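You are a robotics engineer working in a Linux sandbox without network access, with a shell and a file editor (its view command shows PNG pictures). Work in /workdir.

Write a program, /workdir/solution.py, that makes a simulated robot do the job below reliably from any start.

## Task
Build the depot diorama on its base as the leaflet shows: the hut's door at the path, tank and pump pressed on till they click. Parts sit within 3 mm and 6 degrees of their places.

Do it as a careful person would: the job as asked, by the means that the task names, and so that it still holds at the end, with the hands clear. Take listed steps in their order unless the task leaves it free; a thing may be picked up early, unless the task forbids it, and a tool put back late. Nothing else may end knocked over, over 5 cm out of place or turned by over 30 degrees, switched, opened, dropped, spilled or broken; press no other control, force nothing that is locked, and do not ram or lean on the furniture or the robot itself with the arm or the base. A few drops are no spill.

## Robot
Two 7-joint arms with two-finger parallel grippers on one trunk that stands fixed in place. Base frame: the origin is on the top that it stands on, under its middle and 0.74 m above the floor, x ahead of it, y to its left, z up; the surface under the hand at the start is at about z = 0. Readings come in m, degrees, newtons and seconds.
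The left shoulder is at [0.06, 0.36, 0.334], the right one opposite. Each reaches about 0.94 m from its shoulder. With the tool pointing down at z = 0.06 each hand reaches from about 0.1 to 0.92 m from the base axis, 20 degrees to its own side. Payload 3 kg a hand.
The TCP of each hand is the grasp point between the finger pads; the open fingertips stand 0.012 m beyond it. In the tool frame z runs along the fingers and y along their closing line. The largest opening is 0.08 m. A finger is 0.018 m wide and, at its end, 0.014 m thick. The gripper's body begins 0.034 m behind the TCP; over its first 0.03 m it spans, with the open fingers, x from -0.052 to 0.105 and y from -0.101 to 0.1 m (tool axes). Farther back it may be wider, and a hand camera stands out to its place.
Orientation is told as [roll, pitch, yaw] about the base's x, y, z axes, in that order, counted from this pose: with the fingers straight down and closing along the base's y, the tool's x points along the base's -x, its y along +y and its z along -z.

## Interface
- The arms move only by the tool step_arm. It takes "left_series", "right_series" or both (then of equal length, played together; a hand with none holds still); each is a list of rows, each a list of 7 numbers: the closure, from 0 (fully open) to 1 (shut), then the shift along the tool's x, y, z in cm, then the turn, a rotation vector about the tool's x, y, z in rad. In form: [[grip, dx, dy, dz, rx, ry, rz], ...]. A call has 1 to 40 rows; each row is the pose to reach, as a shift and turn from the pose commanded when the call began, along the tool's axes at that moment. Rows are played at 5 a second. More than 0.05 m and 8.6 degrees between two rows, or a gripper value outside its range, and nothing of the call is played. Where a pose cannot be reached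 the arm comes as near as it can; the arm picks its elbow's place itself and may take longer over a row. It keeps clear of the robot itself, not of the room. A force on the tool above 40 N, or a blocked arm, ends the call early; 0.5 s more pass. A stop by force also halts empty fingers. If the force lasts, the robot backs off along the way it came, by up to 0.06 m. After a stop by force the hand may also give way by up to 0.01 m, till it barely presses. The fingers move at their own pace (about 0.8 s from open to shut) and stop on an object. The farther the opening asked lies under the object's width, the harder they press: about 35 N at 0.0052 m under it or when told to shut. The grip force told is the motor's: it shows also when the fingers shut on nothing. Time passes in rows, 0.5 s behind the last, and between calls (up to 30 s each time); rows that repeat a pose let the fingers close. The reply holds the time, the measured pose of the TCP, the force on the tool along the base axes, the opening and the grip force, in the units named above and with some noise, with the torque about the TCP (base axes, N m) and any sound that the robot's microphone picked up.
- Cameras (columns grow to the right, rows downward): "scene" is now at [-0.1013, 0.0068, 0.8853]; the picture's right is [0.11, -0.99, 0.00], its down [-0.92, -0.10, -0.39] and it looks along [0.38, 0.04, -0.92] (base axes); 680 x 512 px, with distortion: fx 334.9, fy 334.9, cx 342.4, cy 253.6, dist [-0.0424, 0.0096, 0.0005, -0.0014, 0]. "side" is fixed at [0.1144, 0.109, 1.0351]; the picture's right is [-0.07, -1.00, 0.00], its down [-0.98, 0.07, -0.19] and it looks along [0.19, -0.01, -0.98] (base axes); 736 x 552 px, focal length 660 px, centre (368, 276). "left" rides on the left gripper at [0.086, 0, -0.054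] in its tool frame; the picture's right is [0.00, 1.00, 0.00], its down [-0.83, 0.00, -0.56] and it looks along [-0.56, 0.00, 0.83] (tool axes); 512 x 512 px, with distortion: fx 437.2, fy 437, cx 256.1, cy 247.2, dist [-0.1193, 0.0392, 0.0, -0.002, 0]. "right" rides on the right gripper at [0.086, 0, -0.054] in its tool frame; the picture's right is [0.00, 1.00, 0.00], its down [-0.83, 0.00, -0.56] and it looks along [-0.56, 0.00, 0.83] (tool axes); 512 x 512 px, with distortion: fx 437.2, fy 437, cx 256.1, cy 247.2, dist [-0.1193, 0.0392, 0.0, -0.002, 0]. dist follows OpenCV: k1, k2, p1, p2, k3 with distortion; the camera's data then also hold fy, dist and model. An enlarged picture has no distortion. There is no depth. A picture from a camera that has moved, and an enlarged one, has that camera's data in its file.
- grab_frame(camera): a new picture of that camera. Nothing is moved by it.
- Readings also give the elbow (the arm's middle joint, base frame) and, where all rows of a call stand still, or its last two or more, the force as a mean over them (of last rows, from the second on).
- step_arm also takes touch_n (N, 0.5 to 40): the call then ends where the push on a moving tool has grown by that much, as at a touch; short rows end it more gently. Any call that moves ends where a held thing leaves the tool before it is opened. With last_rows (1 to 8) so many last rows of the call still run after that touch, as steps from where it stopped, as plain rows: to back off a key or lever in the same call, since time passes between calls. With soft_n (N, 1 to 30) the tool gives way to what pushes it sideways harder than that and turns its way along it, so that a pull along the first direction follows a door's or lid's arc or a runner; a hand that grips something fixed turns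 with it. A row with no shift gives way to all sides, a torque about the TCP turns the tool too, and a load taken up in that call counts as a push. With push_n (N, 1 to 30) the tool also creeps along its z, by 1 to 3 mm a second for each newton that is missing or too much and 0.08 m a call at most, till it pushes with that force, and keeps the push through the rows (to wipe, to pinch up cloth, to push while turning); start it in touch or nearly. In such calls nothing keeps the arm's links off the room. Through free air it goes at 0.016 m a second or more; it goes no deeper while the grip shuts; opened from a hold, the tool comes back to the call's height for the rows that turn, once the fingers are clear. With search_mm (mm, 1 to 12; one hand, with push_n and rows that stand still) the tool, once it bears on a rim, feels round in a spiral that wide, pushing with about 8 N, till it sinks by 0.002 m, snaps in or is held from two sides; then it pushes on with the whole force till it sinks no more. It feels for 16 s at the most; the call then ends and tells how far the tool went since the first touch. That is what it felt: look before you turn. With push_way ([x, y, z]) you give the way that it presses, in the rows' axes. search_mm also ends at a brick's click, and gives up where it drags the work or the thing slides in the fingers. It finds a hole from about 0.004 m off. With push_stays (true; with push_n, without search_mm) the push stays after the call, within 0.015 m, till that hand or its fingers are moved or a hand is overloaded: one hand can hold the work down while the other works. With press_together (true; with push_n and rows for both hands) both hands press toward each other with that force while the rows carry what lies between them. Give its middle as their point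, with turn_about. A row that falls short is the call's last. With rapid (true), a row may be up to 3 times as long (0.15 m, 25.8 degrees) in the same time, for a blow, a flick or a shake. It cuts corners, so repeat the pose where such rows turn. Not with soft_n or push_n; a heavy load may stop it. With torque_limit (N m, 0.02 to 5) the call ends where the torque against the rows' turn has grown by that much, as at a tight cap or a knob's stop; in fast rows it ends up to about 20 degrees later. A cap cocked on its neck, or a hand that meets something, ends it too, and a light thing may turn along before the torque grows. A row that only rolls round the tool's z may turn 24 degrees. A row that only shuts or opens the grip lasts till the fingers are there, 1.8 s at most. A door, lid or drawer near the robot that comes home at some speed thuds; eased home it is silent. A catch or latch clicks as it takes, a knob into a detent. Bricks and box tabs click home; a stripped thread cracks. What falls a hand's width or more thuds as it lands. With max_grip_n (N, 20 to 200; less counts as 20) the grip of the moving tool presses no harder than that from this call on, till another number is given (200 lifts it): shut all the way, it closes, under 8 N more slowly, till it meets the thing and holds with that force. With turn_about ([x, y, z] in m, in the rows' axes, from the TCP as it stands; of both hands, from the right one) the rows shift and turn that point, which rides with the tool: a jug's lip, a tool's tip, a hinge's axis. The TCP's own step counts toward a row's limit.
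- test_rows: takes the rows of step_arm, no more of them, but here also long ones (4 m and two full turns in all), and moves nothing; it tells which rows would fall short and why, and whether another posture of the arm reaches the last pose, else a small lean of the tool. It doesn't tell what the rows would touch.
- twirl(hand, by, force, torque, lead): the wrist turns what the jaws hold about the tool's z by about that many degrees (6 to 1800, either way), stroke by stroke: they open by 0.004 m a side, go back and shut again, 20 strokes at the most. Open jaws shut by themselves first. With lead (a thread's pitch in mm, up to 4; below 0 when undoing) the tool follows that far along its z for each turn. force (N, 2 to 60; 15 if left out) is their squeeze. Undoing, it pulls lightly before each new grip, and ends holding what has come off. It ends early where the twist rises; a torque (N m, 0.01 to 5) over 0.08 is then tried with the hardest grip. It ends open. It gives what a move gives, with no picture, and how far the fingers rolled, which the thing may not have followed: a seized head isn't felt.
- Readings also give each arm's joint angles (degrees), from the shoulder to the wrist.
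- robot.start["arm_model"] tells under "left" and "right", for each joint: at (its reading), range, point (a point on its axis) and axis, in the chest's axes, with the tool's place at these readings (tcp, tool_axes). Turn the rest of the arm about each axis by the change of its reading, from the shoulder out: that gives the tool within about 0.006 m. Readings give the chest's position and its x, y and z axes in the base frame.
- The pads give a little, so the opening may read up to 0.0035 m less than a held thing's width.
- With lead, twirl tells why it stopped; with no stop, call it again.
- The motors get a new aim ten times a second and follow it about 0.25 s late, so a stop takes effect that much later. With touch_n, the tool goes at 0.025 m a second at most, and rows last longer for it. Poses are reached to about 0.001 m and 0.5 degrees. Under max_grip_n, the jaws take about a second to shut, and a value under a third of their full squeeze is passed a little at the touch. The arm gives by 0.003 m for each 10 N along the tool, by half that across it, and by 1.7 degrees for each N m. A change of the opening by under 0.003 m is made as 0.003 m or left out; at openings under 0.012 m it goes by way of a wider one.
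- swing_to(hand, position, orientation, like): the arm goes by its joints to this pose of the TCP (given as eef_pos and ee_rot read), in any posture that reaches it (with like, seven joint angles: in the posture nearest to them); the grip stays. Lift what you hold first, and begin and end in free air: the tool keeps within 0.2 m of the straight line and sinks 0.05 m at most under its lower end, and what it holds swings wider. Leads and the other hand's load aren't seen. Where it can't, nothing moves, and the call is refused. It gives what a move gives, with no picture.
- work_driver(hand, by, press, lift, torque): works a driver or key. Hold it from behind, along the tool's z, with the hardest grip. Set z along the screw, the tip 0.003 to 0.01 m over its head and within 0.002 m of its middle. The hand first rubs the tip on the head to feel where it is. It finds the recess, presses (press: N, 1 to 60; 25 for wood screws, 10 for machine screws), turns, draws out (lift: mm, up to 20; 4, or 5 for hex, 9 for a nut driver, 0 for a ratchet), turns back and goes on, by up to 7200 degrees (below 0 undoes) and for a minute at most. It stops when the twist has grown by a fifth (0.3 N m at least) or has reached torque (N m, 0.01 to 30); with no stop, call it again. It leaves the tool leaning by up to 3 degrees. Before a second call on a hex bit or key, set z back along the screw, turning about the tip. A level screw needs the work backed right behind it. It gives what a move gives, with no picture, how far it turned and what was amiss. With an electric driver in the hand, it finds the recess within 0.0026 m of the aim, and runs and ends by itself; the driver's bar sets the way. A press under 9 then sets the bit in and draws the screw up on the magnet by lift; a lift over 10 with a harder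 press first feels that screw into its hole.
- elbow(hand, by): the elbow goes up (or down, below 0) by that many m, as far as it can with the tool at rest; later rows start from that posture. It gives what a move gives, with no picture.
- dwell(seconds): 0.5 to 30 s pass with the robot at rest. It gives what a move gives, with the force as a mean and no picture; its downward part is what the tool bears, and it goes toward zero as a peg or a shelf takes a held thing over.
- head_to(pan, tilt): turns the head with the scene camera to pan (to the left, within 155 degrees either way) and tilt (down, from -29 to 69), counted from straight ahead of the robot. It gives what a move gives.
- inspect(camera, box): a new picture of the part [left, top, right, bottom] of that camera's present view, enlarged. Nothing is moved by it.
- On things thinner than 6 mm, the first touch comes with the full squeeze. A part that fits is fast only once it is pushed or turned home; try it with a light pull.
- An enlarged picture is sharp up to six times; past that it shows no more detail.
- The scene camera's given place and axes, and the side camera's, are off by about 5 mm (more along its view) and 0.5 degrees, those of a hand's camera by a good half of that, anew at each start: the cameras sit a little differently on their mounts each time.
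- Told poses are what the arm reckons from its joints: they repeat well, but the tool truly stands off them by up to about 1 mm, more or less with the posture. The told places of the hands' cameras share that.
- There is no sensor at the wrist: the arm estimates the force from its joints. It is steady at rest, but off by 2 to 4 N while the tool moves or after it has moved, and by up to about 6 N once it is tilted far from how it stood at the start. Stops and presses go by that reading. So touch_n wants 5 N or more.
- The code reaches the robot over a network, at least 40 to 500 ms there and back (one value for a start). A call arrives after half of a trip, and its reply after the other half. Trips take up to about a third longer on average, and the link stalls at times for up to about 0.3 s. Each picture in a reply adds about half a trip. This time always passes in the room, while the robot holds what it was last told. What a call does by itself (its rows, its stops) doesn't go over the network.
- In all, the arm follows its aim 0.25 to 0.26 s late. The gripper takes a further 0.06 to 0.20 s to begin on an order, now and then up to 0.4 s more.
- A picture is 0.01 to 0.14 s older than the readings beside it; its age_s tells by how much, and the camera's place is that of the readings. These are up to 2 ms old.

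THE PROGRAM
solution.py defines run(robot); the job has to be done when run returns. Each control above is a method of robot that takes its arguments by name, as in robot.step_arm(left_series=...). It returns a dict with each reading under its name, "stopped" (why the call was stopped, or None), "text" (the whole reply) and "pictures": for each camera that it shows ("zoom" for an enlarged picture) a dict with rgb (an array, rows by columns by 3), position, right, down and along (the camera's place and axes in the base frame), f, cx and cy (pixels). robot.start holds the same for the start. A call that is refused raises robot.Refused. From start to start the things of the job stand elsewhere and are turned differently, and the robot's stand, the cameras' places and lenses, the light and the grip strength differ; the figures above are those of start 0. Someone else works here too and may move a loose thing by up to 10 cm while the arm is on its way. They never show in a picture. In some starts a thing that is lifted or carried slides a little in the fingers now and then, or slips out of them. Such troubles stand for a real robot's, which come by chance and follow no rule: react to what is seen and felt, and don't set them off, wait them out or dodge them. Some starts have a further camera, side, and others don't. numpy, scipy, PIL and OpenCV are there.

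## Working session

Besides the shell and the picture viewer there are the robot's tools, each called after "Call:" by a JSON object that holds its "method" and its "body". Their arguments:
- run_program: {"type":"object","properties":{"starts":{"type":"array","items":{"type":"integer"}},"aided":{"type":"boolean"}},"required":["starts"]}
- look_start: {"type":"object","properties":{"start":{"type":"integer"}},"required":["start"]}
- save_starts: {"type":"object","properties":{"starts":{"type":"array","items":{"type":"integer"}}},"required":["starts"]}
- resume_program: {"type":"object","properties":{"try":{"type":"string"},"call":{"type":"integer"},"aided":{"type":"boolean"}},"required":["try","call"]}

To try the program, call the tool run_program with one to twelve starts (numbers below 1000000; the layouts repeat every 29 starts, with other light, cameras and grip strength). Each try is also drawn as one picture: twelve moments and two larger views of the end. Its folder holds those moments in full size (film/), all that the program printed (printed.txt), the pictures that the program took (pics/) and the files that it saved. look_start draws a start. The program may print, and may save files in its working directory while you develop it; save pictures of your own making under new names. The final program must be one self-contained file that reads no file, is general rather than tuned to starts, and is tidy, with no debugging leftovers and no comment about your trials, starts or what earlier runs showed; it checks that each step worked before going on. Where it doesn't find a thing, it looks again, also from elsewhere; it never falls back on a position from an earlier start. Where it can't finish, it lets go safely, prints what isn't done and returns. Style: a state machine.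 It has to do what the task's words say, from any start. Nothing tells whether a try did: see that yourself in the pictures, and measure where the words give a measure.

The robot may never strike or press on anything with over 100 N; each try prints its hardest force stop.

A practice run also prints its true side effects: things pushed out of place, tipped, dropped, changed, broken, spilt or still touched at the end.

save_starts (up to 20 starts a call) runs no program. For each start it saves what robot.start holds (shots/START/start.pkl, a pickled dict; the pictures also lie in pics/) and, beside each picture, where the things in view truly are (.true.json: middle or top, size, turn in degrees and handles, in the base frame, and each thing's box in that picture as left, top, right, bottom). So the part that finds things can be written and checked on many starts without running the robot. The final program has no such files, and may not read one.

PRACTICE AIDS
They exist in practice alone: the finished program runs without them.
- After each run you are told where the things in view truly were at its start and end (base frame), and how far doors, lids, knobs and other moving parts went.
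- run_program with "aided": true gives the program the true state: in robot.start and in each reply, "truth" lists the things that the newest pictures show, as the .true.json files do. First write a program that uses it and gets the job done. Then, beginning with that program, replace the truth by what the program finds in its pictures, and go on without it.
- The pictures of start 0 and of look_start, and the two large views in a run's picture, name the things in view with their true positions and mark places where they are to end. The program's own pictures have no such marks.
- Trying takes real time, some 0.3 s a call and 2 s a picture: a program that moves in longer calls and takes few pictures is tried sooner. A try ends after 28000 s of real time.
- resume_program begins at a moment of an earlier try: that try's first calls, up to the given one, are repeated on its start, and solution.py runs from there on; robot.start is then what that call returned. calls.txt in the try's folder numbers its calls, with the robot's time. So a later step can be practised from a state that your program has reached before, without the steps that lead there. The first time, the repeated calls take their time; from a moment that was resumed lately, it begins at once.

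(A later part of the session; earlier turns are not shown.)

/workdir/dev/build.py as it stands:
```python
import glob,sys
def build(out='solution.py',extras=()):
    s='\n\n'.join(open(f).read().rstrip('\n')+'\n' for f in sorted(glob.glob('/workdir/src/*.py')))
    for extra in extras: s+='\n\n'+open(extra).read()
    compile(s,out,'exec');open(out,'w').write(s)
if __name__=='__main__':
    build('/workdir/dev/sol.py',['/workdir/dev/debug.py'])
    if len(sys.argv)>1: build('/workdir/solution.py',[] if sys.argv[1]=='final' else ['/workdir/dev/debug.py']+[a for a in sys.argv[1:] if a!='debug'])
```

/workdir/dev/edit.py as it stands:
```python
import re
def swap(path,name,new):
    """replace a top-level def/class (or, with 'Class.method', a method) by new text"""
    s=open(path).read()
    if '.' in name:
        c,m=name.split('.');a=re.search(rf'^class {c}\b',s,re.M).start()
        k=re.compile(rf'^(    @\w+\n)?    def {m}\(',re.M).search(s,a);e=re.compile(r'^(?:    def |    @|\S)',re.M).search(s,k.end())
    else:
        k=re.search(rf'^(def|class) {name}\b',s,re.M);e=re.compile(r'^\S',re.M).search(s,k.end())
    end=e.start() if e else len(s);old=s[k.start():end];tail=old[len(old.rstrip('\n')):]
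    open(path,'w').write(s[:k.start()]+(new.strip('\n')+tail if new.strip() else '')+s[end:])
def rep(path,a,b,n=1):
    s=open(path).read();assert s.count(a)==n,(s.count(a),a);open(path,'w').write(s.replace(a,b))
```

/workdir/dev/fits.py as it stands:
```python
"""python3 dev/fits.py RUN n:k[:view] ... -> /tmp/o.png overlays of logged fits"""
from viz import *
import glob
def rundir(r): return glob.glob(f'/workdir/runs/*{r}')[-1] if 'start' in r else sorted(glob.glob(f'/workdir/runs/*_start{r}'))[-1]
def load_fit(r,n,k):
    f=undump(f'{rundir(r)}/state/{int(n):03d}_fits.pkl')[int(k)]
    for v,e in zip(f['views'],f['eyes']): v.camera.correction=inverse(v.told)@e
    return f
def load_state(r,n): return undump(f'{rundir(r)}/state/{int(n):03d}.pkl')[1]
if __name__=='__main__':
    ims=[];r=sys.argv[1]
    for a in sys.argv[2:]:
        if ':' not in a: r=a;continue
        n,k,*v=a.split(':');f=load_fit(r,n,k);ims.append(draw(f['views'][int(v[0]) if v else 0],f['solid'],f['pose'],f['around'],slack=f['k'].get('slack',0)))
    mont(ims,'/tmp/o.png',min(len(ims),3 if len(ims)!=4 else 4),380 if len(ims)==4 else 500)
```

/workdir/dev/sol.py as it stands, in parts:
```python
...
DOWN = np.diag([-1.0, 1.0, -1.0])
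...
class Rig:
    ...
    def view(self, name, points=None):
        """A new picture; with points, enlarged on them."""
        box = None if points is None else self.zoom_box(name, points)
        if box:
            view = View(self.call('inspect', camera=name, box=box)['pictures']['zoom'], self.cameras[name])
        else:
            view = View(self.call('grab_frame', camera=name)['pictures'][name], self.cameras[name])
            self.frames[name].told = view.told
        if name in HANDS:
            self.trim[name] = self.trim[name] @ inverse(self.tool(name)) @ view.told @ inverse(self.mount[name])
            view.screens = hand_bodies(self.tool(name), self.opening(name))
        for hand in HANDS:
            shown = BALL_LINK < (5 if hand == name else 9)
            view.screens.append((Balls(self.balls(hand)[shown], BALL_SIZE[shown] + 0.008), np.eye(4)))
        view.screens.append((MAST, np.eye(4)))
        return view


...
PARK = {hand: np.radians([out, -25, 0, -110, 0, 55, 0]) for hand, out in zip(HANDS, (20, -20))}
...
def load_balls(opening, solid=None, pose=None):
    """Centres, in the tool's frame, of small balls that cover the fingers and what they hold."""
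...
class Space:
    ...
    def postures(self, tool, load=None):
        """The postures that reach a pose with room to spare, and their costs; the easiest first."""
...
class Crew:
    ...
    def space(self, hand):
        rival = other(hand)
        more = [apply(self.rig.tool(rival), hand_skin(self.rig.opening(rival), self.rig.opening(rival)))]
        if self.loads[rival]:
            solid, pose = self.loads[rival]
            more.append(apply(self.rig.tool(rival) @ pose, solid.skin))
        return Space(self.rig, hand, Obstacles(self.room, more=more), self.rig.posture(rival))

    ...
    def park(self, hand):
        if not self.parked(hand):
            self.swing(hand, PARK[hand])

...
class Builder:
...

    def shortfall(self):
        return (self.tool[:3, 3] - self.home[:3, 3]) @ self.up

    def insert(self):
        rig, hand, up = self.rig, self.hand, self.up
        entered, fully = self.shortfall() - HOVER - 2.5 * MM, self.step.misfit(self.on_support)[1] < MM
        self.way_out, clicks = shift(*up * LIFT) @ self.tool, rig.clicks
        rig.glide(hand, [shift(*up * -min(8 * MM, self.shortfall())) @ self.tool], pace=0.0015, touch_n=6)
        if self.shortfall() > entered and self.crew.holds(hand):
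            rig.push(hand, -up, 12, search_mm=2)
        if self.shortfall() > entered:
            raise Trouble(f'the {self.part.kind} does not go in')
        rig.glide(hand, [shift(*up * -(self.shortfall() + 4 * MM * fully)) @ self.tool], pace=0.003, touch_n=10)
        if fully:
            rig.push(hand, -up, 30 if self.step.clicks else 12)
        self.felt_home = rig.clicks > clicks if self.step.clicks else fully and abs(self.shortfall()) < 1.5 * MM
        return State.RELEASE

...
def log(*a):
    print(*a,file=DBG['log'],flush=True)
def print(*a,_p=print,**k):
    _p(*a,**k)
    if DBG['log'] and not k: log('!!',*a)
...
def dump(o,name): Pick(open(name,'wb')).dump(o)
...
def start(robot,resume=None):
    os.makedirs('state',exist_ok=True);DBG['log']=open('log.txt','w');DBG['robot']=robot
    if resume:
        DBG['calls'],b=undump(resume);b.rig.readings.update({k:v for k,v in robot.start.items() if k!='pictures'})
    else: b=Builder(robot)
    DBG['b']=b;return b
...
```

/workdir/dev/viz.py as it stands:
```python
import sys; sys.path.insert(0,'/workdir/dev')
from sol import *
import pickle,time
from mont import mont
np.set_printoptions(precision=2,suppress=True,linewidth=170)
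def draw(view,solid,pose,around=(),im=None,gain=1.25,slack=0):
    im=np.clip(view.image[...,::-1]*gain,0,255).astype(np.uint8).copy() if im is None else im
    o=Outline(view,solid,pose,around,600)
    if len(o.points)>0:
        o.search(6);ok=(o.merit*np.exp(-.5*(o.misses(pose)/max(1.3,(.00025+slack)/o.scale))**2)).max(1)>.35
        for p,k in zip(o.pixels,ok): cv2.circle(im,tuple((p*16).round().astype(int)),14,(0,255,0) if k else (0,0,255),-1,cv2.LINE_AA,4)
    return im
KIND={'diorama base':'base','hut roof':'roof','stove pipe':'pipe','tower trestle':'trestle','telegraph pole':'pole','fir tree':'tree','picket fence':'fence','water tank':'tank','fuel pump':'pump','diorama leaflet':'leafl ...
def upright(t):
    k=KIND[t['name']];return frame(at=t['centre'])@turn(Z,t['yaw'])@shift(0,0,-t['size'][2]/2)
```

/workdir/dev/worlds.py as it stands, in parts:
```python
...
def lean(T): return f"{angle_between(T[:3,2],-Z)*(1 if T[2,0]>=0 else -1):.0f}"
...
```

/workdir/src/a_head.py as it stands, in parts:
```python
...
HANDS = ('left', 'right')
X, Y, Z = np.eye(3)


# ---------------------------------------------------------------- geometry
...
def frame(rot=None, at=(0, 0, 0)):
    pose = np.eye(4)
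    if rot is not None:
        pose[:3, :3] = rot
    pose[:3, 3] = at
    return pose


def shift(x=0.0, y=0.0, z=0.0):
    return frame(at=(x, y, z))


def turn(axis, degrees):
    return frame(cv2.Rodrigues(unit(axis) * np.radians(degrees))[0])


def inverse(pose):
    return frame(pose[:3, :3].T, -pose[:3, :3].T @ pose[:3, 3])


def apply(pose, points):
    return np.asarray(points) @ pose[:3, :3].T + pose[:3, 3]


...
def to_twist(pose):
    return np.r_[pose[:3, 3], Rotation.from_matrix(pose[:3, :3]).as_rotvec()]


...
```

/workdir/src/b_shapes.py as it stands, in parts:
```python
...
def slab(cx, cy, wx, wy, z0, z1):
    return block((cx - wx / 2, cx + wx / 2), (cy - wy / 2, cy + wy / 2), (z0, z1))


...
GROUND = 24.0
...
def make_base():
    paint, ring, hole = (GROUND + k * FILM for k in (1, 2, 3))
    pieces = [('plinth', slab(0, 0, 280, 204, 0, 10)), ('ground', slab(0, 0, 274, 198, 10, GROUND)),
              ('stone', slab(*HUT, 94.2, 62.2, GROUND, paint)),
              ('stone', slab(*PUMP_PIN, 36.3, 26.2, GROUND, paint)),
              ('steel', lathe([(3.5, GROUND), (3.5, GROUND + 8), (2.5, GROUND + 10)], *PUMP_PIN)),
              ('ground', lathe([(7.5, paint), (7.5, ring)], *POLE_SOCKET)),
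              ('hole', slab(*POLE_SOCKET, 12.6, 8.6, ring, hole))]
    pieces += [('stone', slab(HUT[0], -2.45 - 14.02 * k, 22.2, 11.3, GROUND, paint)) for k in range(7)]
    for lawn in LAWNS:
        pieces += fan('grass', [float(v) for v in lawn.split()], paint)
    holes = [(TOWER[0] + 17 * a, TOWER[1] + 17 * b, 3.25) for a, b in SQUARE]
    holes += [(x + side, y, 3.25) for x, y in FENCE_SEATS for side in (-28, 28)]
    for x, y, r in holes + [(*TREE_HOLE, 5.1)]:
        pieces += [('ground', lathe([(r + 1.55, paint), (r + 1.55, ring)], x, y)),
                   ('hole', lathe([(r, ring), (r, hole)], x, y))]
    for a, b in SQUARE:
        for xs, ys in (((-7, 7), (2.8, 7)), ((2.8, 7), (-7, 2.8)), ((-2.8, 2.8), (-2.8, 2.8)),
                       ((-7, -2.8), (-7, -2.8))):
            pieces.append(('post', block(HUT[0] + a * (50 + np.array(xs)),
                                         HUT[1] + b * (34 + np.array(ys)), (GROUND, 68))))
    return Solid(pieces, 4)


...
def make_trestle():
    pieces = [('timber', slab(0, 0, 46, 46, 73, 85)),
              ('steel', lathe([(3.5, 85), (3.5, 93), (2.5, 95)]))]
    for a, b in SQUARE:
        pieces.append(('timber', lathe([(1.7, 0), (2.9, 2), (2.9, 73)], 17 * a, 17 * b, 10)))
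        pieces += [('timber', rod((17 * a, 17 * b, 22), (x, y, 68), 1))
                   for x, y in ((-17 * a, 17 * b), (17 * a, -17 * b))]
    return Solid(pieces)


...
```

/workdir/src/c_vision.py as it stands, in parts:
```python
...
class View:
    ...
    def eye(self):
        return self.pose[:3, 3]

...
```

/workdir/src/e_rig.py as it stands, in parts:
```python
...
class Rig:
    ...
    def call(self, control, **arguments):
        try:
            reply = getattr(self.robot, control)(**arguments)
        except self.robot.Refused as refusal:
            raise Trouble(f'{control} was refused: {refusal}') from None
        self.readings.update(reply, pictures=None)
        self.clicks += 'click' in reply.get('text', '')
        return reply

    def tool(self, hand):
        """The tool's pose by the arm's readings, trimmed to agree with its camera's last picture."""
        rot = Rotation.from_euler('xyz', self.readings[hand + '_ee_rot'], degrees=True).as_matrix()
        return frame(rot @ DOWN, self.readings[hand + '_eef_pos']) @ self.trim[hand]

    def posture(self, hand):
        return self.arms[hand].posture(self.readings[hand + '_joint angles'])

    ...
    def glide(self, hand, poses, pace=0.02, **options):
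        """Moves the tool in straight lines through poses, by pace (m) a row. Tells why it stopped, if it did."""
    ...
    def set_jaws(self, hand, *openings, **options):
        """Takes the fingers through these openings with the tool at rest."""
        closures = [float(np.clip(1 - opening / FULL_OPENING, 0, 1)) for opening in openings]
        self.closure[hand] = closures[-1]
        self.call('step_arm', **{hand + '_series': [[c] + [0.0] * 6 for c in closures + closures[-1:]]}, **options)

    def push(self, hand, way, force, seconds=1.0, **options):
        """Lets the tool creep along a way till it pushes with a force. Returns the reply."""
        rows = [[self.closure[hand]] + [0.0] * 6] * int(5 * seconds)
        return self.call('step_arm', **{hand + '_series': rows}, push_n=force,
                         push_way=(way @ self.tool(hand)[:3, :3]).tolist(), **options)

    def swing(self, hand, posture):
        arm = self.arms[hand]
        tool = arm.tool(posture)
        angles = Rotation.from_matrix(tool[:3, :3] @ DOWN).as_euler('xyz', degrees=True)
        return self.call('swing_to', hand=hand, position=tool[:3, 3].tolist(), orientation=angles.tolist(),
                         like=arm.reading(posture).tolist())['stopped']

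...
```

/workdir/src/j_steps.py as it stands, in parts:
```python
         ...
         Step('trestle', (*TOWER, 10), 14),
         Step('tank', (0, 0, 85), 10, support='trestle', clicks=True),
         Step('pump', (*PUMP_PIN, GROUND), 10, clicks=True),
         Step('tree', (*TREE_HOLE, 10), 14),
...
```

```bash
cd /workdir && cat > dev/lg.py <<'E'
"""python3 dev/lg.py RUN [a-b] : short log (states, troubles) or the full log of states a..b"""
import sys,re,glob
def rundir(r): return glob.glob(f'/workdir/runs/*{r}')[-1] if 'start' in r else sorted(glob.glob(f'/workdir/runs/*_start{r}'))[-1]
L=open(rundir(sys.argv[1])+'/log.txt').read().split('\n')
def tidy(l):
    l=re.sub(r'''"(left|right) joints allow[^\]]*\],? ?''','',l).replace("{'taken': ''}",'').replace('{}','');l=re.sub(r' +',' ',l).replace('[ ','[').replace(' ]',']');return l[:int(260)]
if len(sys.argv)>2:
    for rg in sys.argv[2:]:
        a,b=map(int,(rg+'-'+rg).split('-')[:2]);n=0
        for l in L:
            m=re.match(r'\[(\d+)\]',l);n=int(m[1]) if m else n
            if a<=n<=b and 'grab_frame' not in l: print(tidy(l))
else:
    out='';n=0
    for l in L:
        m=re.match(r'\[(\d+)\] (\w+) (.*) call=(\d+) t=(\d+)',l)
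        if m:
            n=m[1]
            if m[2]=='LOCATE' and last=='CHOOSE' or m[2] in('INSPECT','FINISH'): out+=f'\n[{n}] t={m[5]} {m[3] or m[2]}:'
            if m[2] in('PRESS','REST','OFFER'): out+=f' {m[2]}[{n}]'
            last=m[2]
        elif l.startswith('!!'): out+=f" ![{n}]{l.split(': ',1)[-1][:60]}"
        elif 'search_mm' in l: out+=' S'
        elif 'click' in l: out+=' click'
        elif l.startswith('    shortfall'): out+=' sf'+l.split()[1]
        elif l.startswith('    move') and last=='PLAN': w=l.split();out+=f' {w[2][0]}{w[4]}/{w[6]}'
        elif l.startswith('    on seat') and last=='CHECK': out+=' '+tidy(l.split('deg')[1]).replace('True','').replace('False','unfelt')
        elif 'Error' in l: out+='\n'+l
    print(out)
E
python3 dev/lg.py 3
```

```text
[3] t=6 window wall: l1.3/0/0 sf-0.6  [0. 0.1 0.4] 
[13] t=78 end wall: l0.5/0/0 S sf0.1  [0.1 0.1 0.8] 
[23] t=128 end wall: r0.3/0/0 sf-0.0  [0.3 -0. 0.1] 
[33] t=181 door wall: r0.3/0/0 sf-0.2  [0.1 0.2 0.7] 
[43] t=224 roof: r2.1/15/15 ![46]the fingers did not get round the roof: None. l3.4/15/15 ![51]the fingers did not get round the roof: None. l4.0/15/15 ![56]the fingers did not get round the roof: None. r4.1/15/15 ![61]the fingers did not get round the roof: None. l5.4/15/15 ![66]the fingers did not get round the roof: None. l6.0/15/15 ![71]the fingers did not get round the roof: None. r6.1/52/52 ![75]there is no clear way for the left arm. r6.1/15/15 ![79]there is no clear way for the left arm.
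[82] t=384 trestle: ![82]there is no clear way for the left arm. ![84]there is no clear way for the left arm. ![86]there is no clear way for the left arm. ![88]there is no clear way for the left arm. ![90]there is no clear way for the left arm. ![92]there is no clear way for the left arm. ![94]there is no clear way for the left arm. ![96]there is no clear way for the left arm.
[99] t=384 pump: ![99]there is no clear way for the left arm. ![101]there is no clear way for the left arm. ![103]there is no clear way for the left arm. ![105]there is no clear way for the left arm. ![107]there is no clear way for the left arm. ![109]there is no clear way for the left arm. ![111]there is no clear way for the left arm. ![113]there is no clear way for the left arm.
[116] t=384 tree: ![116]there is no clear way for the left arm. ![118]there is no clear way for the left arm. ![120]there is no clear way for the left arm. ![122]there is no clear way for the left arm. ![124]there is no clear way for the left arm. ![126]there is no clear way for the left arm. ![128]there is no clear way for the left arm. ![130]there is no clear way for the left arm.
[133] t=384 pole: ![133]there is no clear way for the left arm. ![135]there is no clear way for the left arm. ![137]there is no clear way for the left arm. ![139]there is no clear way for the left arm. ![141]there is no clear way for the left arm. ![143]there is no clear way for the left arm. ![145]there is no clear way for the left arm. ![147]there is no clear way for the left arm.
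[150] t=384 fence: ![150]there is no clear way for the left arm. ![152]there is no clear way for the left arm. ![154]there is no clear way for the left arm. ![156]there is no clear way for the left arm. ![158]there is no clear way for the left arm. ![160]there is no clear way for the left arm. ![162]there is no clear way for the left arm. ![164]there is no clear way for the left arm.
[167] t=384 fence: ![167]there is no clear way for the left arm. ![169]there is no clear way for the left arm. ![171]there is no clear way for the left arm. ![173]there is no clear way for the left arm. ![175]there is no clear way for the left arm. ![177]there is no clear way for the left arm. ![179]there is no clear way for the left arm. ![181]there is no clear way for the left arm.
[184] t=384 roof: r2.1/15/15 ![186]there is no clear way for the left arm. l3.4/15/15 ![191]the fingers did not get round the roof: None. l4.0/15/15 ![196]the fingers did not get round the roof: None. l5.4/15/15 ![201]the fingers did not get round the roof: None. r4.1/15/15 ![206]the fingers did not get round the roof: None. l6.0/15/15 ![210]there is no clear way for the left arm. r7.0/52/52 ![214]there is no clear way for the right arm. l7.4/15/15 ![219]the fingers did not get round the roof: None.
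[222] t=558 trestle: l0.4/0/0 sf-0.6  [0.7 -1.5 0.5] 
[232] t=612 tank: l0.4/0/0 sf-0.5  [0.1 -0.5 1.1] unfelt PRESS[241]  [0.2 -0.2 0.5] 
[244] t=678 pump: l0.9/7/7 S sf-5.0 ![251]the pump is not in its seat. ![254]the base is not where it was. ![256]the pump sits badly in the fingers. ![258]the pump sits badly in the fingers. ![260]the pump sits badly in the fingers. ![262]the pump sits badly in the fingers. ![264]the pump sits badly in the fingers. ![266]the pump sits badly in the fingers. ![268]the pump sits badly in the fingers. ![270]the pump sits badly in the fingers. ![272]the pump sits badly in the fingers. ![274]the pump sits badly in the fingers.
[275] t=746 pump:
    raise LinAlgError("SVD did not converge")
numpy.linalg.LinAlgError: SVD did not converge ![275]!! rm/_rotation.pyx", line 1159, in scipy.spatial.transform.
    raise LinAlgError("SVD did not converge")
numpy.linalg.LinAlgError: SVD did not converge
```

```bash
cd /workdir && python3 dev/lg.py 3 44-46 51 72-75 227-231 237-242 249-251
```

```text
[44] PLAN roof call=134 t=229 cpu=24
 move seat right cost 2.1 lean 15/15 w22.0 open34 grip [0.78 0. 42.9] rpy[-180. -15. -180.]
[45] REACH roof call=134 t=229 cpu=24
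 135 step_arm r [170.17 167.59 194.49] F[-0.1 -0.1 -1.3] o34.0 rows2 T[0.04 0.09 -0.06] 
 136 swing_to r [338.23 197.04 323.75] F[0.3 1.2 -0.6] o34.0 dq1 
 137 swing_to r [505.99 139.15 474.74] F[-0.1 1. -0.2] o34.0 dq1 
 138 swing_to r [356.09 198.11 208.7] F[-0.3 1. 0.4] o34.0 dq1 
 139 swing_to r [101.97 187.63 101.96] F[1.2 0.5 -0.4] o34.0 dq2 
 fit#0 review roof q=0.93 n=269 d=[-0.95 -0.08 -0.62] [-0.11 0.08 0.02]
[46] GRASP roof call=140 t=238 cpu=24
 141 step_arm r [104.79 192.17 83.67] F[0.5 0.8 -0.1] o34.0 rows3 T[-0.16 0.18 -0.11] 
 142 step_arm {'touch_n': 7} r [108.79 195.97 63.37] F[-0.5 0.2 -0.9] o34.0 rows9 T[-0.14 0.13 -0.06] {'right hand out of reach, approached as far as the arm can': "row 6 (row 6: the arm would meet the robot's body; short by 0.006 m and 0.0 degrees)"}
!! Could not grip it and lift it: the fingers did not get round the roof: None.
[51] GRASP roof call=161 t=274 cpu=25
 162 step_arm l [104.57 191.88 84.76] F[-0.1 -2.1 3.2] o33.8 rows3 T[0.24 0.16 0.25] 
 163 step_arm {'touch_n': 7} l [109.18 196.98 56.86] F[0.2 -0.1 3.1] o33.8 rows9 T[0.01 0.09 0.18] {'left hand out of reach, approached as far as the arm can': "row 7 (row 7: the arm would meet the robot's body; short by 0.005 m and 0.0 degrees)"}
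!! Could not grip it and lift it: the fingers did not get round the roof: None.
[72] RECOVER roof call=215 t=378 cpu=29
 216 step_arm {'touch_n': 25} l [101.97 186.96 100.97] F[-0.2 -1.8 1.9] o33.8 rows9 T[0.18 0.16 0.05] 
[73] LOCATE roof call=216 t=381 cpu=29
[74] PLAN roof call=216 t=381 cpu=29
 move seat right cost 6.1 lean 52/52 w22.0 open34 grip [2.38 0. 41.83] rpy[-180. -52.5 180.]
[75] REACH roof call=216 t=381 cpu=29
 217 step_arm r [331.45 -459.02 547.79] F[0.1 0.9 -0.7] o34.0 rows2 T[-0.04 0.04 0.13] 
!! Could not go to the part and check that it is still there: there is no clear way for the left arm.
[227] AIM trestle call=317 t=592 cpu=84
 fit#0 measure_held trestle q=0.68 n=253 d=[0.01 -0.2 -0.] [-0.12 0.02 0.03]
 fit#1 measure_held trestle q=0.68 n=253 d=[0.03 -0.26 -0.08] [-0.11 0.02 0.05]
 fit#2 follow base q=0.85 n=218 d=[-0.62 -0.03 0.51] [0.04 0.13 0.18]
 319 step_arm l [396.82 -7.09 112.31] F[-1.8 -1.2 0.6] o45.4 rows4 T[0.18 -0.1 0.04] 
 321 inspect {'camera': 'left', 'box': [127, 111, 381, 364]} {'1.97 times; it has an f, cx and cy of its own': ''}
 fit#3 measure_held trestle q=0.62 n=472 d=[0.11 0.07 0.43] [0.55 -0.06 0.14]
 fit#4 measure_held trestle q=0.62 n=472 d=[0.11 0.11 0.45] [0.61 -0.04 0.11]
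 fit#5 follow base q=0.76 n=330 d=[0.13 -0.07 0.27] [0.06 0.07 0.03]
 322 step_arm l [397.56 -7.46 107.58] F[-1.4 -1.1 1.1] o45.4 rows3 T[0.02 -0.16 0.01] 
 323 step_arm l [397.17 -6.65 106.78] F[-1.3 -1.3 1.7] o45.4 rows3 T[0.15 -0.05 0.08] 
 324 step_arm l [396.46 -7.35 106.78] F[-2.1 -0.8 1.6] o45.4 rows3 T[0.22 -0.28 0.08] 
 325 step_arm l [397.46 -6.76 106.58] F[-2.1 -1.6 1.4] o45.4 rows3 T[0.15 -0.26 0.01] 
[228] INSERT trestle call=325 t=601 cpu=84
 326 step_arm {'touch_n': 6} l [397.46 -7.16 98.58] F[-0.4 -3.4 1.] o45.4 rows6 T[0.37 0.04 0.02] 
 327 step_arm {'touch_n': 10} l [397.56 -7.46 89.78] F[-1.9 -2.5 2.4] o45.4 rows5 T[0.19 -0.14 0.02] stopped in row 5 (left hand): touch 
 328 step_arm {'push_n': 12} l [397.56 -7.56 89.68] F[-4.7 0.2 12.1] o45.4 rows5 T[0.27 -0.11 0.03] 
 shortfall -0.6
[229] RELEASE trestle call=328 t=607 cpu=84
 fit#0 measure_held trestle q=0.54 n=230 d=[-0.06 -0.33 -0.7] [-0.46 0.13 0.09]
 fit#1 measure_held trestle q=0.54 n=226 d=[-0.08 -0.56 -0.93] [-0.48 0.22 0.06]
 fit#2 measure_held trestle q=0.31 n=255 d=[-0.07 -4.88 3.49] [-2.86 0.23 0.09]
 fit#3 measure_held trestle q=0.55 n=230 d=[0.13 7.32 1.95] [13.46 -0.29 -0.08]
 fit#4 measure_held trestle q=0.54 n=232 d=[-0.27 -8.56 2.29] [-14.46 0.55 0.18]
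 fit#5 measure_held trestle q=0.19 n=174 d=[-0.3 -0.44 -3.22] [5.83 0.07 -0.3]
 fit#6 measure_held trestle q=0.17 n=307 d=[-0.14 -3.1 -0.92] [5.82 -0.08 0.07]
 fit#7 measure_held trestle q=0.23 n=80 d=[-0.15 -13.27 -1.36] [-5.87 0.03 -0.07]
 fit#8 measure_held trestle q=0.19 n=316 d=[-0.14 -4.68 -1.66] [-5.78 0.21 -0.01]
 fit#9 follow base q=0.77 n=173 d=[0.4 -0.27 0.12] [0.05 0.09 -0.04]
 330 step_arm l [397.76 -7.86 89.25] F[-1.6 -2.9 1.5] o58.4 rows3 T[0.18 -0.11 0.03] 
 331 step_arm l [398.26 -7.76 145.75] F[-1. -1.5 0.6] o58.4 rows8 T[0.13 0.02 -0.02] 
 on seat [1.26 0.49 -1.71]mm [0.08 -0.48 0.39]deg [1. -1.7 0.6] True
[230] CHECK trestle call=331 t=612 cpu=85
 fit#0 follow base q=0.84 n=193 d=[-0.16 0.33 0.04] [0. 0. 0.05]
 fit#1 seated trestle q=0.57 n=261 d=[0.36 -0.53 -1.55] [-0.51 -0.11 0.11]
 fit#2 seated trestle q=0.58 n=261 d=[0.38 -0.73 -0.21] [-0.49 -0.18 0.12]
 on seat [0.95 0.49 -1.55]mm [0.13 -0.51 0.1]deg [0.7 -1.5 0.5] True
[231] CHOOSE trestle call=332 t=612 cpu=85
[237] AIM tank call=346 t=636 cpu=87
 fit#0 measure_held tank q=0.82 n=412 d=[0.01 0.05 -0.04] [0.04 -0.03 -1.74]
 fit#1 measure_held tank q=0.82 n=413 d=[0.04 0.09 -0.09] [0.03 -0.01 -1.69]
 fit#2 follow base q=0.81 n=205 d=[0.74 -0.3 -0.15] [-0.25 -0.1 0.03]
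 fit#3 follow trestle q=0.54 n=236 d=[-0.22 0.89 -0.21] [0.05 -0.01 -0.09]
 348 step_arm l [398.2 -6.93 135.49] F[2.8 -1.4 0.] o44.4 rows4 T[0.11 0.25 0.09] 
 350 inspect {'camera': 'left', 'box': [53, 123, 442, 512]} {'1.24 times; it has an f, cx and cy of its own': ''}
 fit#4 measure_held tank q=0.82 n=839 d=[0.01 0.11 -0.12] [-0.07 0.05 -1.18]
 fit#5 measure_held tank q=0.82 n=838 d=[0.05 0.17 -0.19] [-0.09 0.06 -1.25]
 fit#6 follow base q=0.75 n=292 d=[-0.01 -0.02 0.04] [-0.13 -0.1 0.01]
 fit#7 follow trestle q=0.59 n=423 d=[0.13 -0.01 -0.01] [-0.03 -0.06 -0.33]
 351 step_arm l [398.45 -6.64 130.02] F[2.3 -1.1 -0.2] o44.4 rows3 T[0.05 0.2 0.08] 
 352 step_arm l [398.26 -6.94 130.52] F[0.9 -0.7 -1.] o44.4 rows3 T[0.1 0.01 -0.09] 
 353 step_arm l [398.35 -7.04 130.62] F[1.2 -0.6 -0.5] o44.4 rows3 T[-0.02 0.15 0.02] 
 354 step_arm l [398.45 -6.24 131.22] F[0.2 -0.5 -0.2] o44.4 rows3 T[0.12 0.15 0.01] 
[238] INSERT tank call=354 t=645 cpu=87
 355 step_arm {'touch_n': 6} l [398.55 -6.24 123.02] F[-0.7 0.1 1.2] o44.4 rows6 T[0.1 -0.03 0.2] 
 356 step_arm {'touch_n': 10} l [398.45 -6.64 119.22] F[-0.7 0.7 4.3] o44.4 rows4 T[-0.02 -0.03 0.03] stopped in row 4 (left hand): touch 
 357 step_arm {'push_n': 30} l [399.05 -7.14 117.52] F[-4.2 5.1 29.9] o44.3 rows5 T[0.22 0.16 0.04] {'heard': 'snap'}
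 shortfall -0.5
[239] RELEASE tank call=357 t=650 cpu=87
 fit#0 measure_held tank q=0.80 n=362 d=[0.04 0.27 0.43] [1.12 0.2 -0.63]
 fit#1 measure_held tank q=0.80 n=365 d=[-0.05 0.14 0.64] [1.27 0.17 -0.57]
 fit#2 follow base q=0.78 n=190 d=[-0.09 0.05 0.24] [0.03 0.01 -0.03]
 fit#3 follow trestle q=0.57 n=222 d=[0.28 -0.48 -0.03] [-0.02 -0.02 -0.25]
 359 step_arm l [398.77 -7.27 117.46] F[0.5 0.4 1.6] o58.0 rows3 T[0. 0.05 0.06] 
 360 step_arm l [397.86 -5.37 165.26] F[0.4 -0.9 1.3] o58.0 rows8 T[0.09 0.08 -0.04] 
 on seat [-0.44 0.67 -0.39]mm [1.28 0.2 149.35]deg [0.6 -0.4 1.] False
[240] CHECK tank call=360 t=656 cpu=88
 fit#0 follow base q=0.80 n=224 d=[0.2 0.04 -0.24] [-0.01 -0.06 -0.]
 fit#1 follow trestle q=0.48 n=194 d=[-0.15 0.28 -0.12] [-0.01 -0.01 0.11]
 fit#2 seated tank q=0.73 n=456 d=[0.07 0.05 -0.54] [0.99 -0.37 -0.15]
 fit#3 seated tank q=0.73 n=456 d=[0.11 0.12 -0.28] [1.02 -0.37 -0.19]
 on seat [-0.43 0.18 -0.54]mm [1.43 -0.08 149.84]deg [0.1 -0.5 1.1] False
[241] PRESS tank call=361 t=656 cpu=88
 362 swing_to l [493.23 246.1 347.47] F[-1.3 -1.4 1.7] o58.0 dq1 
 363 swing_to l [331.97 458.49 548.36] F[-0.9 -2. -1.7] o58.0 dq0 
 364 swing_to r [480.85 -263.67 369.4] F[0.5 -0.2 -0.2] o34.0 dq0 
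 365 swing_to r [397.79 -7.4 207.63] F[0.6 0.2 -0.7] o34.0 dq8 
 366 step_arm r [398.09 -7.6 207.63] F[0.6 0.2 -0.7] o0.0 rows2 T[-0.12 0.01 0.02] 
 fit#0 follow base q=0.84 n=169 d=[-0.34 -0.24 -0.5] [0.04 0.04 -0.22]
 fit#1 follow trestle q=0.55 n=177 d=[0.06 -0.62 -0.1] [0.02 -0.11 0.09]
 fit#2 seated tank q=0.69 n=405 d=[0.21 -0.19 -0.01] [0.46 -0.33 -0.23]
 fit#3 seated tank q=0.70 n=407 d=[0.22 -0.18 0.51] [0.49 -0.35 -0.23]
 368 step_arm r [397.65 -9.03 153.19] F[0.6 0.2 -0.5] o0.0 rows7 T[-0.13 0.13 -0.06] 
 369 step_arm {'touch_n': 7} r [398.05 -8.43 148.48] F[0.5 -0.3 0.8] o0.0 rows8 T[-0.05 0.18 -0.02] stopped in row 6 (right hand): touch 
 370 step_arm {'push_n': 30} r [399.05 -7.63 148.48] F[-4.6 -4.1 30.2] o0.0 rows10 T[-0.12 0.14 -0.08] 
 371 step_arm r [396.95 -10.33 195.18] F[0.4 0.6 -1.7] o0.0 rows9 T[-0.14 0.11 0.03] 
[242] CHECK tank call=371 t=678 cpu=88
 fit#0 follow base q=0.87 n=169 d=[-0.39 0.15 -0.47] [0.02 0.04 -0.01]
 fit#1 follow trestle q=0.58 n=187 d=[0.48 0.18 -0.14] [0.02 -0.05 -0.86]
 fit#2 seated tank q=0.71 n=425 d=[0.16 0.08 -0.19] [0.3 -0.34 0.1]
 fit#3 seated tank q=0.70 n=418 d=[0.21 0.07 -0.24] [0.23 -0.37 0.09]
 on seat [-0.21 0.28 -0.18]mm [0.53 -0.31 150.1]deg [0.2 -0.2 0.5] True
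[249] AIM pump call=390 t=716 cpu=90
 fit#0 measure_held pump q=0.66 n=112 d=[0.22 0.13 -0.02] [-0.45 -2.48 1.88]
 fit#1 measure_held pump q=0.68 n=111 d=[4.37 -0.3 -2.49] [0.28 1.75 -0.01]
 fit#2 follow base q=0.80 n=241 d=[0.22 -0.08 0.84] [-0.05 -0.08 0.17]
 392 step_arm l [314.37 28.18 67.45] F[-0.2 -2.3 1.5] o17.6 rows4 T[0.22 -0.08 0.1] 
 394 inspect {'camera': 'left', 'box': [120, 211, 375, 466]} {'1.93 times; it has an f, cx and cy of its own': ''}
 fit#3 measure_held pump q=0.50 n=129 d=[0.65 -0.18 0.81] [1.65 -1.64 -0.96]
 fit#4 measure_held pump q=0.58 n=90 d=[-1.51 0.07 3.41] [2.75 4.41 -1.06]
 fit#5 measure_held pump q=0.27 n=96 d=[5.4 -0.59 -1.61] [-3.61 -22.45 3.33]
 fit#6 measure_held pump q=0.51 n=94 d=[-3.67 0.58 8.1] [-0.45 9.04 -0.91]
 fit#7 measure_held pump q=0.36 n=128 d=[-0.52 -0.19 4.25] [0.19 -10.53 -0.69]
 fit#8 measure_held pump q=0.16 n=164 d=[-0.14 0.11 -0.16] [1.78 -10.23 -3.42]
 fit#9 measure_held pump q=0.63 n=24 d=[1.87 -0.22 6.61] [1.48 -9.25 -1.55]
 fit#10 measure_held pump q=0.16 n=140 d=[-2.66 0.12 -1.65] [-0.64 14.82 -1.02]
 fit#11 measure_held pump q=0.61 n=19 d=[2.09 -0.12 4.] [-3.13 -10.37 1.95]
 fit#12 follow base q=0.70 n=316 d=[-0.05 0.14 0.01] [0.02 0.05 -0.03]
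 395 step_arm l [316.64 28.55 63.36] F[-0.2 -0.9 0.6] o17.6 rows3 T[0.16 0.03 0.08] 
 396 step_arm l [316.94 28.65 63.75] F[-0.4 -1.2 1.5] o17.6 rows3 T[0.08 0.04 0.16] 
 397 step_arm l [316.44 28.25 64.65] F[-1.2 -0.5 2.4] o17.6 rows3 T[0.12 -0.12 0.04] 
 398 step_arm l [316.44 28.85 63.65] F[-2.4 -0.8 1.] o17.6 rows3 T[0.17 -0.09 0.16] 
[250] INSERT pump call=398 t=726 cpu=91
 399 step_arm {'touch_n': 6} l [316.34 28.85 59.46] F[-2.7 0. 0.7] o17.6 rows6 T[0.07 -0.13 0.1] stopped in row 5 (left hand): touch 
 400 step_arm {'push_n': 12, 'search_mm': 2} l [314.94 28.85 47.16] F[-1.1 -3.3 1.] o17.8 rows5 T[0.53 -0.18 0.24] stopped in row 5 (left hand): it sank and bears again, or is held from two sides {'the left tool went since the first touch': [-0.0012, 0.0003, -
 401 step_arm {'touch_n': 10} l [314.94 28.85 47.16] F[-2.3 -2.7 1.1] o17.8 rows1 T[0.54 -0.18 0.22] 
 402 step_arm {'push_n': 30} l [315.34 29.05 46.36] F[-5.5 5.7 30.] o17.9 rows5 T[0.48 -0.2 0.24] 
 shortfall -5.0
[251] RELEASE pump call=402 t=735 cpu=92
 fit#0 measure_held pump q=0.26 n=39 d=[0.49 0.04 0.63] [-0.13 0.63 0.13]
 fit#1 measure_held pump q=0.42 n=40 d=[-4.13 -0.03 -4.99] [-0.85 -16.94 3.46]
 fit#2 measure_held pump q=0.08 n=35 d=[2.63 -0.04 -2.21] [-0.1 -5.43 -0.17]
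 fit#3 measure_held pump q=0.34 n=31 d=[-0.13 0.34 -1.45] [-3.59 -2.37 -2.56]
 fit#4 measure_held pump q=0.41 n=20 d=[-0.13 -0.02 -5.36] [-1.65 -6.64 0.08]
 fit#5 measure_held pump q=0.22 n=53 d=[-8.67 0.54 -6.12] [2.53 -3.56 -0.33]
 fit#6 measure_held pump q=0.00 n=0 d=[0. 0. 0.] [0. 0. 0.]
 fit#7 measure_held pump q=0.27 n=19 d=[-2.21 -0.12 -1.17] [1.53 0.07 1.65]
 fit#8 measure_held pump q=0.07 n=24 d=[0.61 0.07 -0.14] [0.64 9.04 0.7]
 fit#9 follow base q=0.64 n=252 d=[-0.13 -0.01 0.15] [0.03 -0.21 0.09]
!! Could not let go and back off: the pump is not in its seat.
 on seat [-0.22 4.25 -7.58]mm [13.39 -12.9 92.8]deg [4.7 -2.3 16.2] False
```

```bash
cd /workdir && grep -n "^  400 " runs/013_start3/log.txt | cut -c200-600; python3 dev/fits.py 3 227:3:1 230:1 249:3:1 249:0 247:0 237:6:1
```

```text
o sides {'the left tool went since the first touch': [-0.0012, 0.0003, -0.0123], 'heard': 'snap'}Traceback (most recent call last):
  File "/workdir/dev/fits.py", line 14, in <module>
    n,k,*v=a.split(':');f=load_fit(r,n,k);ims.append(draw(f['views'][int(v[0]) if v else 0],f['solid'],f['pose'],f['around'],slack=f['k'].get('slack',0)))
                          ~~~~~~~~^^^^^^^
  File "/workdir/dev/fits.py", line 6, in load_fit
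    f=undump(f'{rundir(r)}/state/{int(n):03d}_fits.pkl')[int(k)]
      ~~~~~~^^^^^^^^^^^^^^^^^^^^^^^^^^^^^^^^^^^^^^^^^^^^
  File "/workdir/dev/sol.py", line 2371, in undump
    def undump(name): return Unpick(open(name,'rb')).load()
                                    ~~~~^^^^^^^^^^^
FileNotFoundError: [Errno 2] No such file or directory: '/workdir/runs/013_start3/state/247_fits.pkl'
```

View /tmp/o.png

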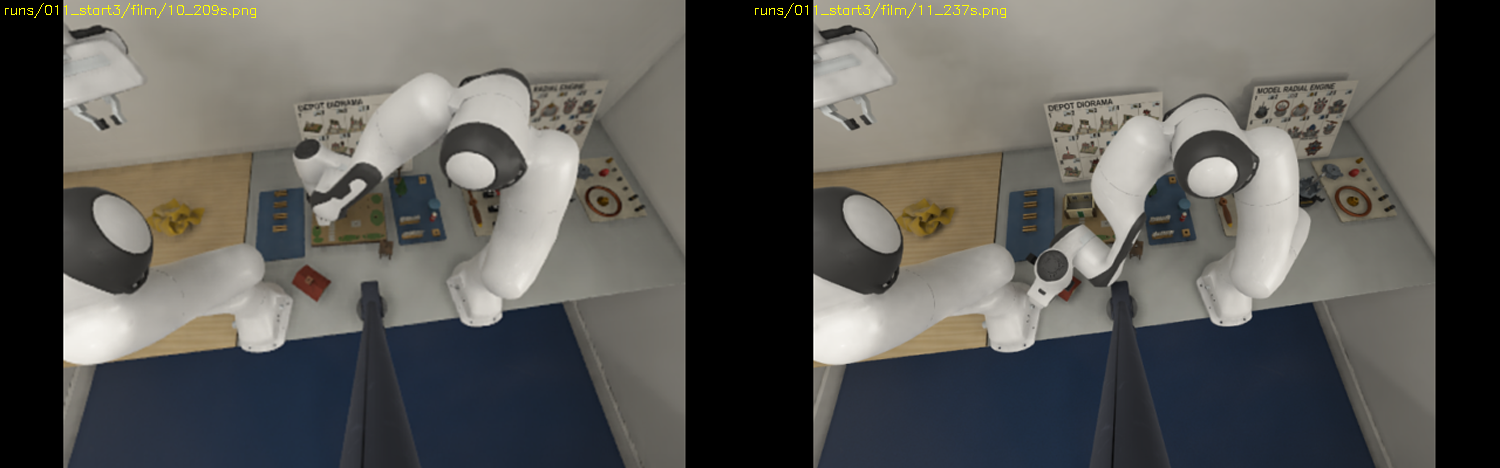

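```bash
cd /workdir && rm -f /tmp/o.png; python3 dev/fits.py 3 227:3:1 230:1 249:3:1 249:0 246:-1 237:6:1
```

```text
(no output)
```

View /tmp/o.png

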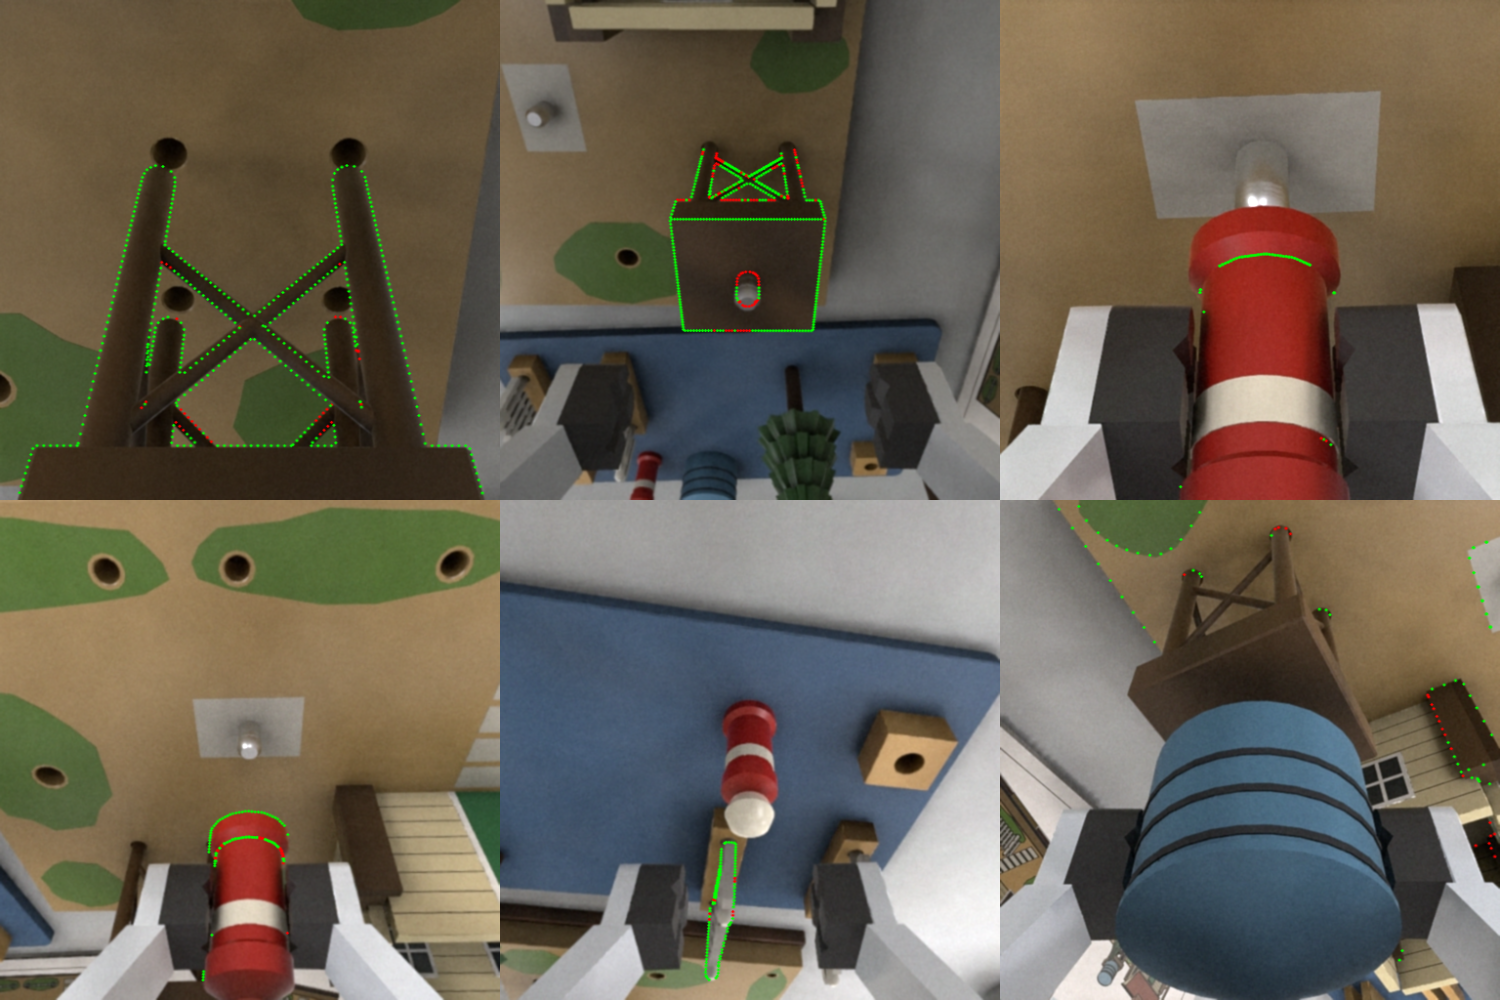

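```bash
cd /workdir
cat > dev/tmp0.py <<'E'
from edit import *
swap('src/a_head.py','inverse','')
rep('src/a_head.py',"X, Y, Z = np.eye(3)\n","X, Y, Z = np.eye(3)\ninverse = np.linalg.inv\n")
rep('src/b_shapes.py',"slab(0, 0, 46, 46, 73, 85)","slab(0, 0, 46, 46, 72, 84)")
rep('src/b_shapes.py',"[(3.5, 85), (3.5, 93), (2.5, 95)]","[(3.5, 84), (3.5, 93.5), (2.5, 95)]")
rep('src/b_shapes.py',"(2.9, 73)]","(2.9, 72)]")
rep('src/b_shapes.py',"(3.5, GROUND + 8), (2.5, GROUND + 10)","(3.5, GROUND + 9.5), (2.5, GROUND + 11)")
rep('src/j_steps.py',"(0, 0, 85), 10","(0, 0, 84), 11")
rep('src/j_steps.py',"GROUND), 10, clicks","GROUND), 11, clicks")
rep('src/e_rig.py',"self.clicks += 'click' in reply.get('text', '')","self.clicks += any(sound in str(reply.get('heard')) for sound in ('click', 'snap'))")
E
python3 dev/tmp0.py
cat > dev/x_margin.py <<'E'
def run(robot):
    import re
    b=start(robot);rig=b.rig;D=frame(DOWN);out=[]
    for h in HANDS: rig.swing(h,PARK[h]);rig.set_jaws(h,.03)
    def go(h,T):
        sp=b.crew.space(h);q,c=sp.postures(T,load_balls(.02));b.crew.swing(h,q[0])
    def probe(h,tag,poses):
        T=rig.tool(h);tw=[to_twist(inverse(T)@p) for p in poses]
        r=robot.test_rows(**{h+'_series':[[rig.closure[h],*(t[:3]*100).tolist(),*t[3:].tolist()] for t in tw]})
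        out.append(dict(h=h,tag=tag,poses=poses,q=rig.posture(h),T=T,msg=r.get(h+' hand would fall short'),text=r['text']))
    S=rig.arms['left'].shoulder*[1,1,0]
    for h in HANDS:
        go(h,shift(.3,.1,.3)@turn(Z,60 if h=='right' else -60)@D)
        for az,rel,z in itertools.product((-90,-60,-20),(0,45,90,135,180,225,270,315),(.015,.06,.13)):
            u=apply(turn(Z,az),X);lean=turn(np.cross(Z,u),25 if h=='left' else 10)
            probe(h,('stand',az,rel,z),[shift(*S+u*r+Z*z)@lean@turn(Z,az+rel)@D for r in np.linspace(.28,.085,40)])
        if h=='left':
            for az,rel,z in itertools.product((0,45),(0,45,90,135,180,270),(.015,.13)):
                u=apply(turn(Z,az),X);probe(h,('mast',az,rel,z),[shift(*u*r+Z*z)@turn(Z,az+rel)@D for r in np.linspace(.2 if az==0 else .16,.02,40)])
            rig.set_jaws(h,0);go(h,shift(.17,.03,.2)@turn(Z,-90)@D)
            rig.glide(h,[shift(.17,.03,.03)@turn(Z,-90)@D],touch_n=8);print(rig.glide(h,[shift(z=-.03)@rig.tool(h)],pace=.003,touch_n=6))
            r=rig.push(h,-Z,30);print([l for l in r['text'].split('\n') if not l.startswith(('right','chest','head','left_j','left_el'))])
            rig.set_jaws(h,0);rig.set_jaws(h,.02)
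            for k in range(4): rig.glide(h,[shift(z=.004)@rig.tool(h)])
        b.crew.park(h)
    pickle.dump(out,open('probes.pkl','wb'))
E
python3 dev/build.py debug dev/x_margin.py
```

```text
(no output)
```

Call:
{"method": "run_program", "body": {"starts": [3]}}

```text
start 3: the program ran to its end; ended at 99 s after 194 calls; force stops 1, the hardest at 44 N; side effects: none; picture: runs/014_start3/film.png
truly, at the start (base frame, m): diorama base middle [0.343, 0.056, 0.034], turned -92.0 degrees; door wall middle [0.38, 0.317, 0.036], turned -89.0 degrees; window wall middle [0.484, 0.319, 0.036], turned -89.0 degrees; end wall middle [0.328, 0.316, 0.036], turned -89.0 degrees; end wall middle [0.432, 0.318, 0.036], turned -89.0 degrees; hut roof middle [0.112, 0.2, 0.024], turned 50.0 degrees; stove pipe middle [0.467, -0.37, 0.006], turned -102.0 degrees; tower trestle middle [0.188, -0.068, 0.048], turned -103.0 degrees; telegraph pole middle [0.49, -0.157, 0.078], turned -89.0 degrees; fir tree middle [0.422, -0.156, 0.071], turned -113.0 degrees; picket fence middle [0.246, -0.175, 0.033], turned -89.0 degrees; picket fence middle [0.306, -0.174, 0.033], turned -89.0 degrees; water tank middle [0.357, -0.277, 0.029], turned -7.0 degrees; fuel pump middle [0.307, -0.264, 0.034], turned -89.0 degrees; diorama leaflet middle [0.635, -0.012, 0.133], turned -88.0 degrees; nose case middle [0.465, -0.515, 0.024], turned -89.0 degrees
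truly, at the end (base frame, m): diorama base middle [0.343, 0.056, 0.034], turned -92.0 degrees; door wall middle [0.38, 0.317, 0.036], turned -89.0 degrees; window wall middle [0.484, 0.319, 0.036], turned -89.0 degrees; end wall middle [0.328, 0.316, 0.036], turned -89.0 degrees; end wall middle [0.432, 0.318, 0.036], turned -89.0 degrees; hut roof middle [0.112, 0.2, 0.024], turned 50.0 degrees; stove pipe middle [0.467, -0.37, 0.006], turned -102.0 degrees; tower trestle middle [0.188, -0.068, 0.048], turned -103.0 degrees; telegraph pole middle [0.49, -0.157, 0.078], turned -89.0 degrees; fir tree middle [0.422, -0.156, 0.071], turned -113.0 degrees; picket fence middle [0.246, -0.175, 0.033], turned -89.0 degrees; picket fence middle [0.306, -0.174, 0.033], turned -89.0 degrees; water tank middle [0.357, -0.277, 0.029], turned -7.0 degrees; fuel pump middle [0.307, -0.264, 0.034], turned -89.0 degrees
stopped in row 8 (left hand): the force on the tool changed by as much as was asked; the commanded pose now lies on the row's line, as far along as the tool got
['clock: 54.3', 'left_eef_pos: [0.1698, 0.0292, 0.0124]', 'left_ee_rot: [0.0, -0.1, -89.9]', 'left_force: [-1.6, 7.6, 32.0]', 'left_mean force: [-1.33, 6.35, 26.72]', 'left_torque: [0.31, 0.01, 0.13]', 'left_opening: 0.0', 'left_grasp_force: 20.3', "left joints allow a turn about the tool's z of: [250.0, -190.0]"]
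```

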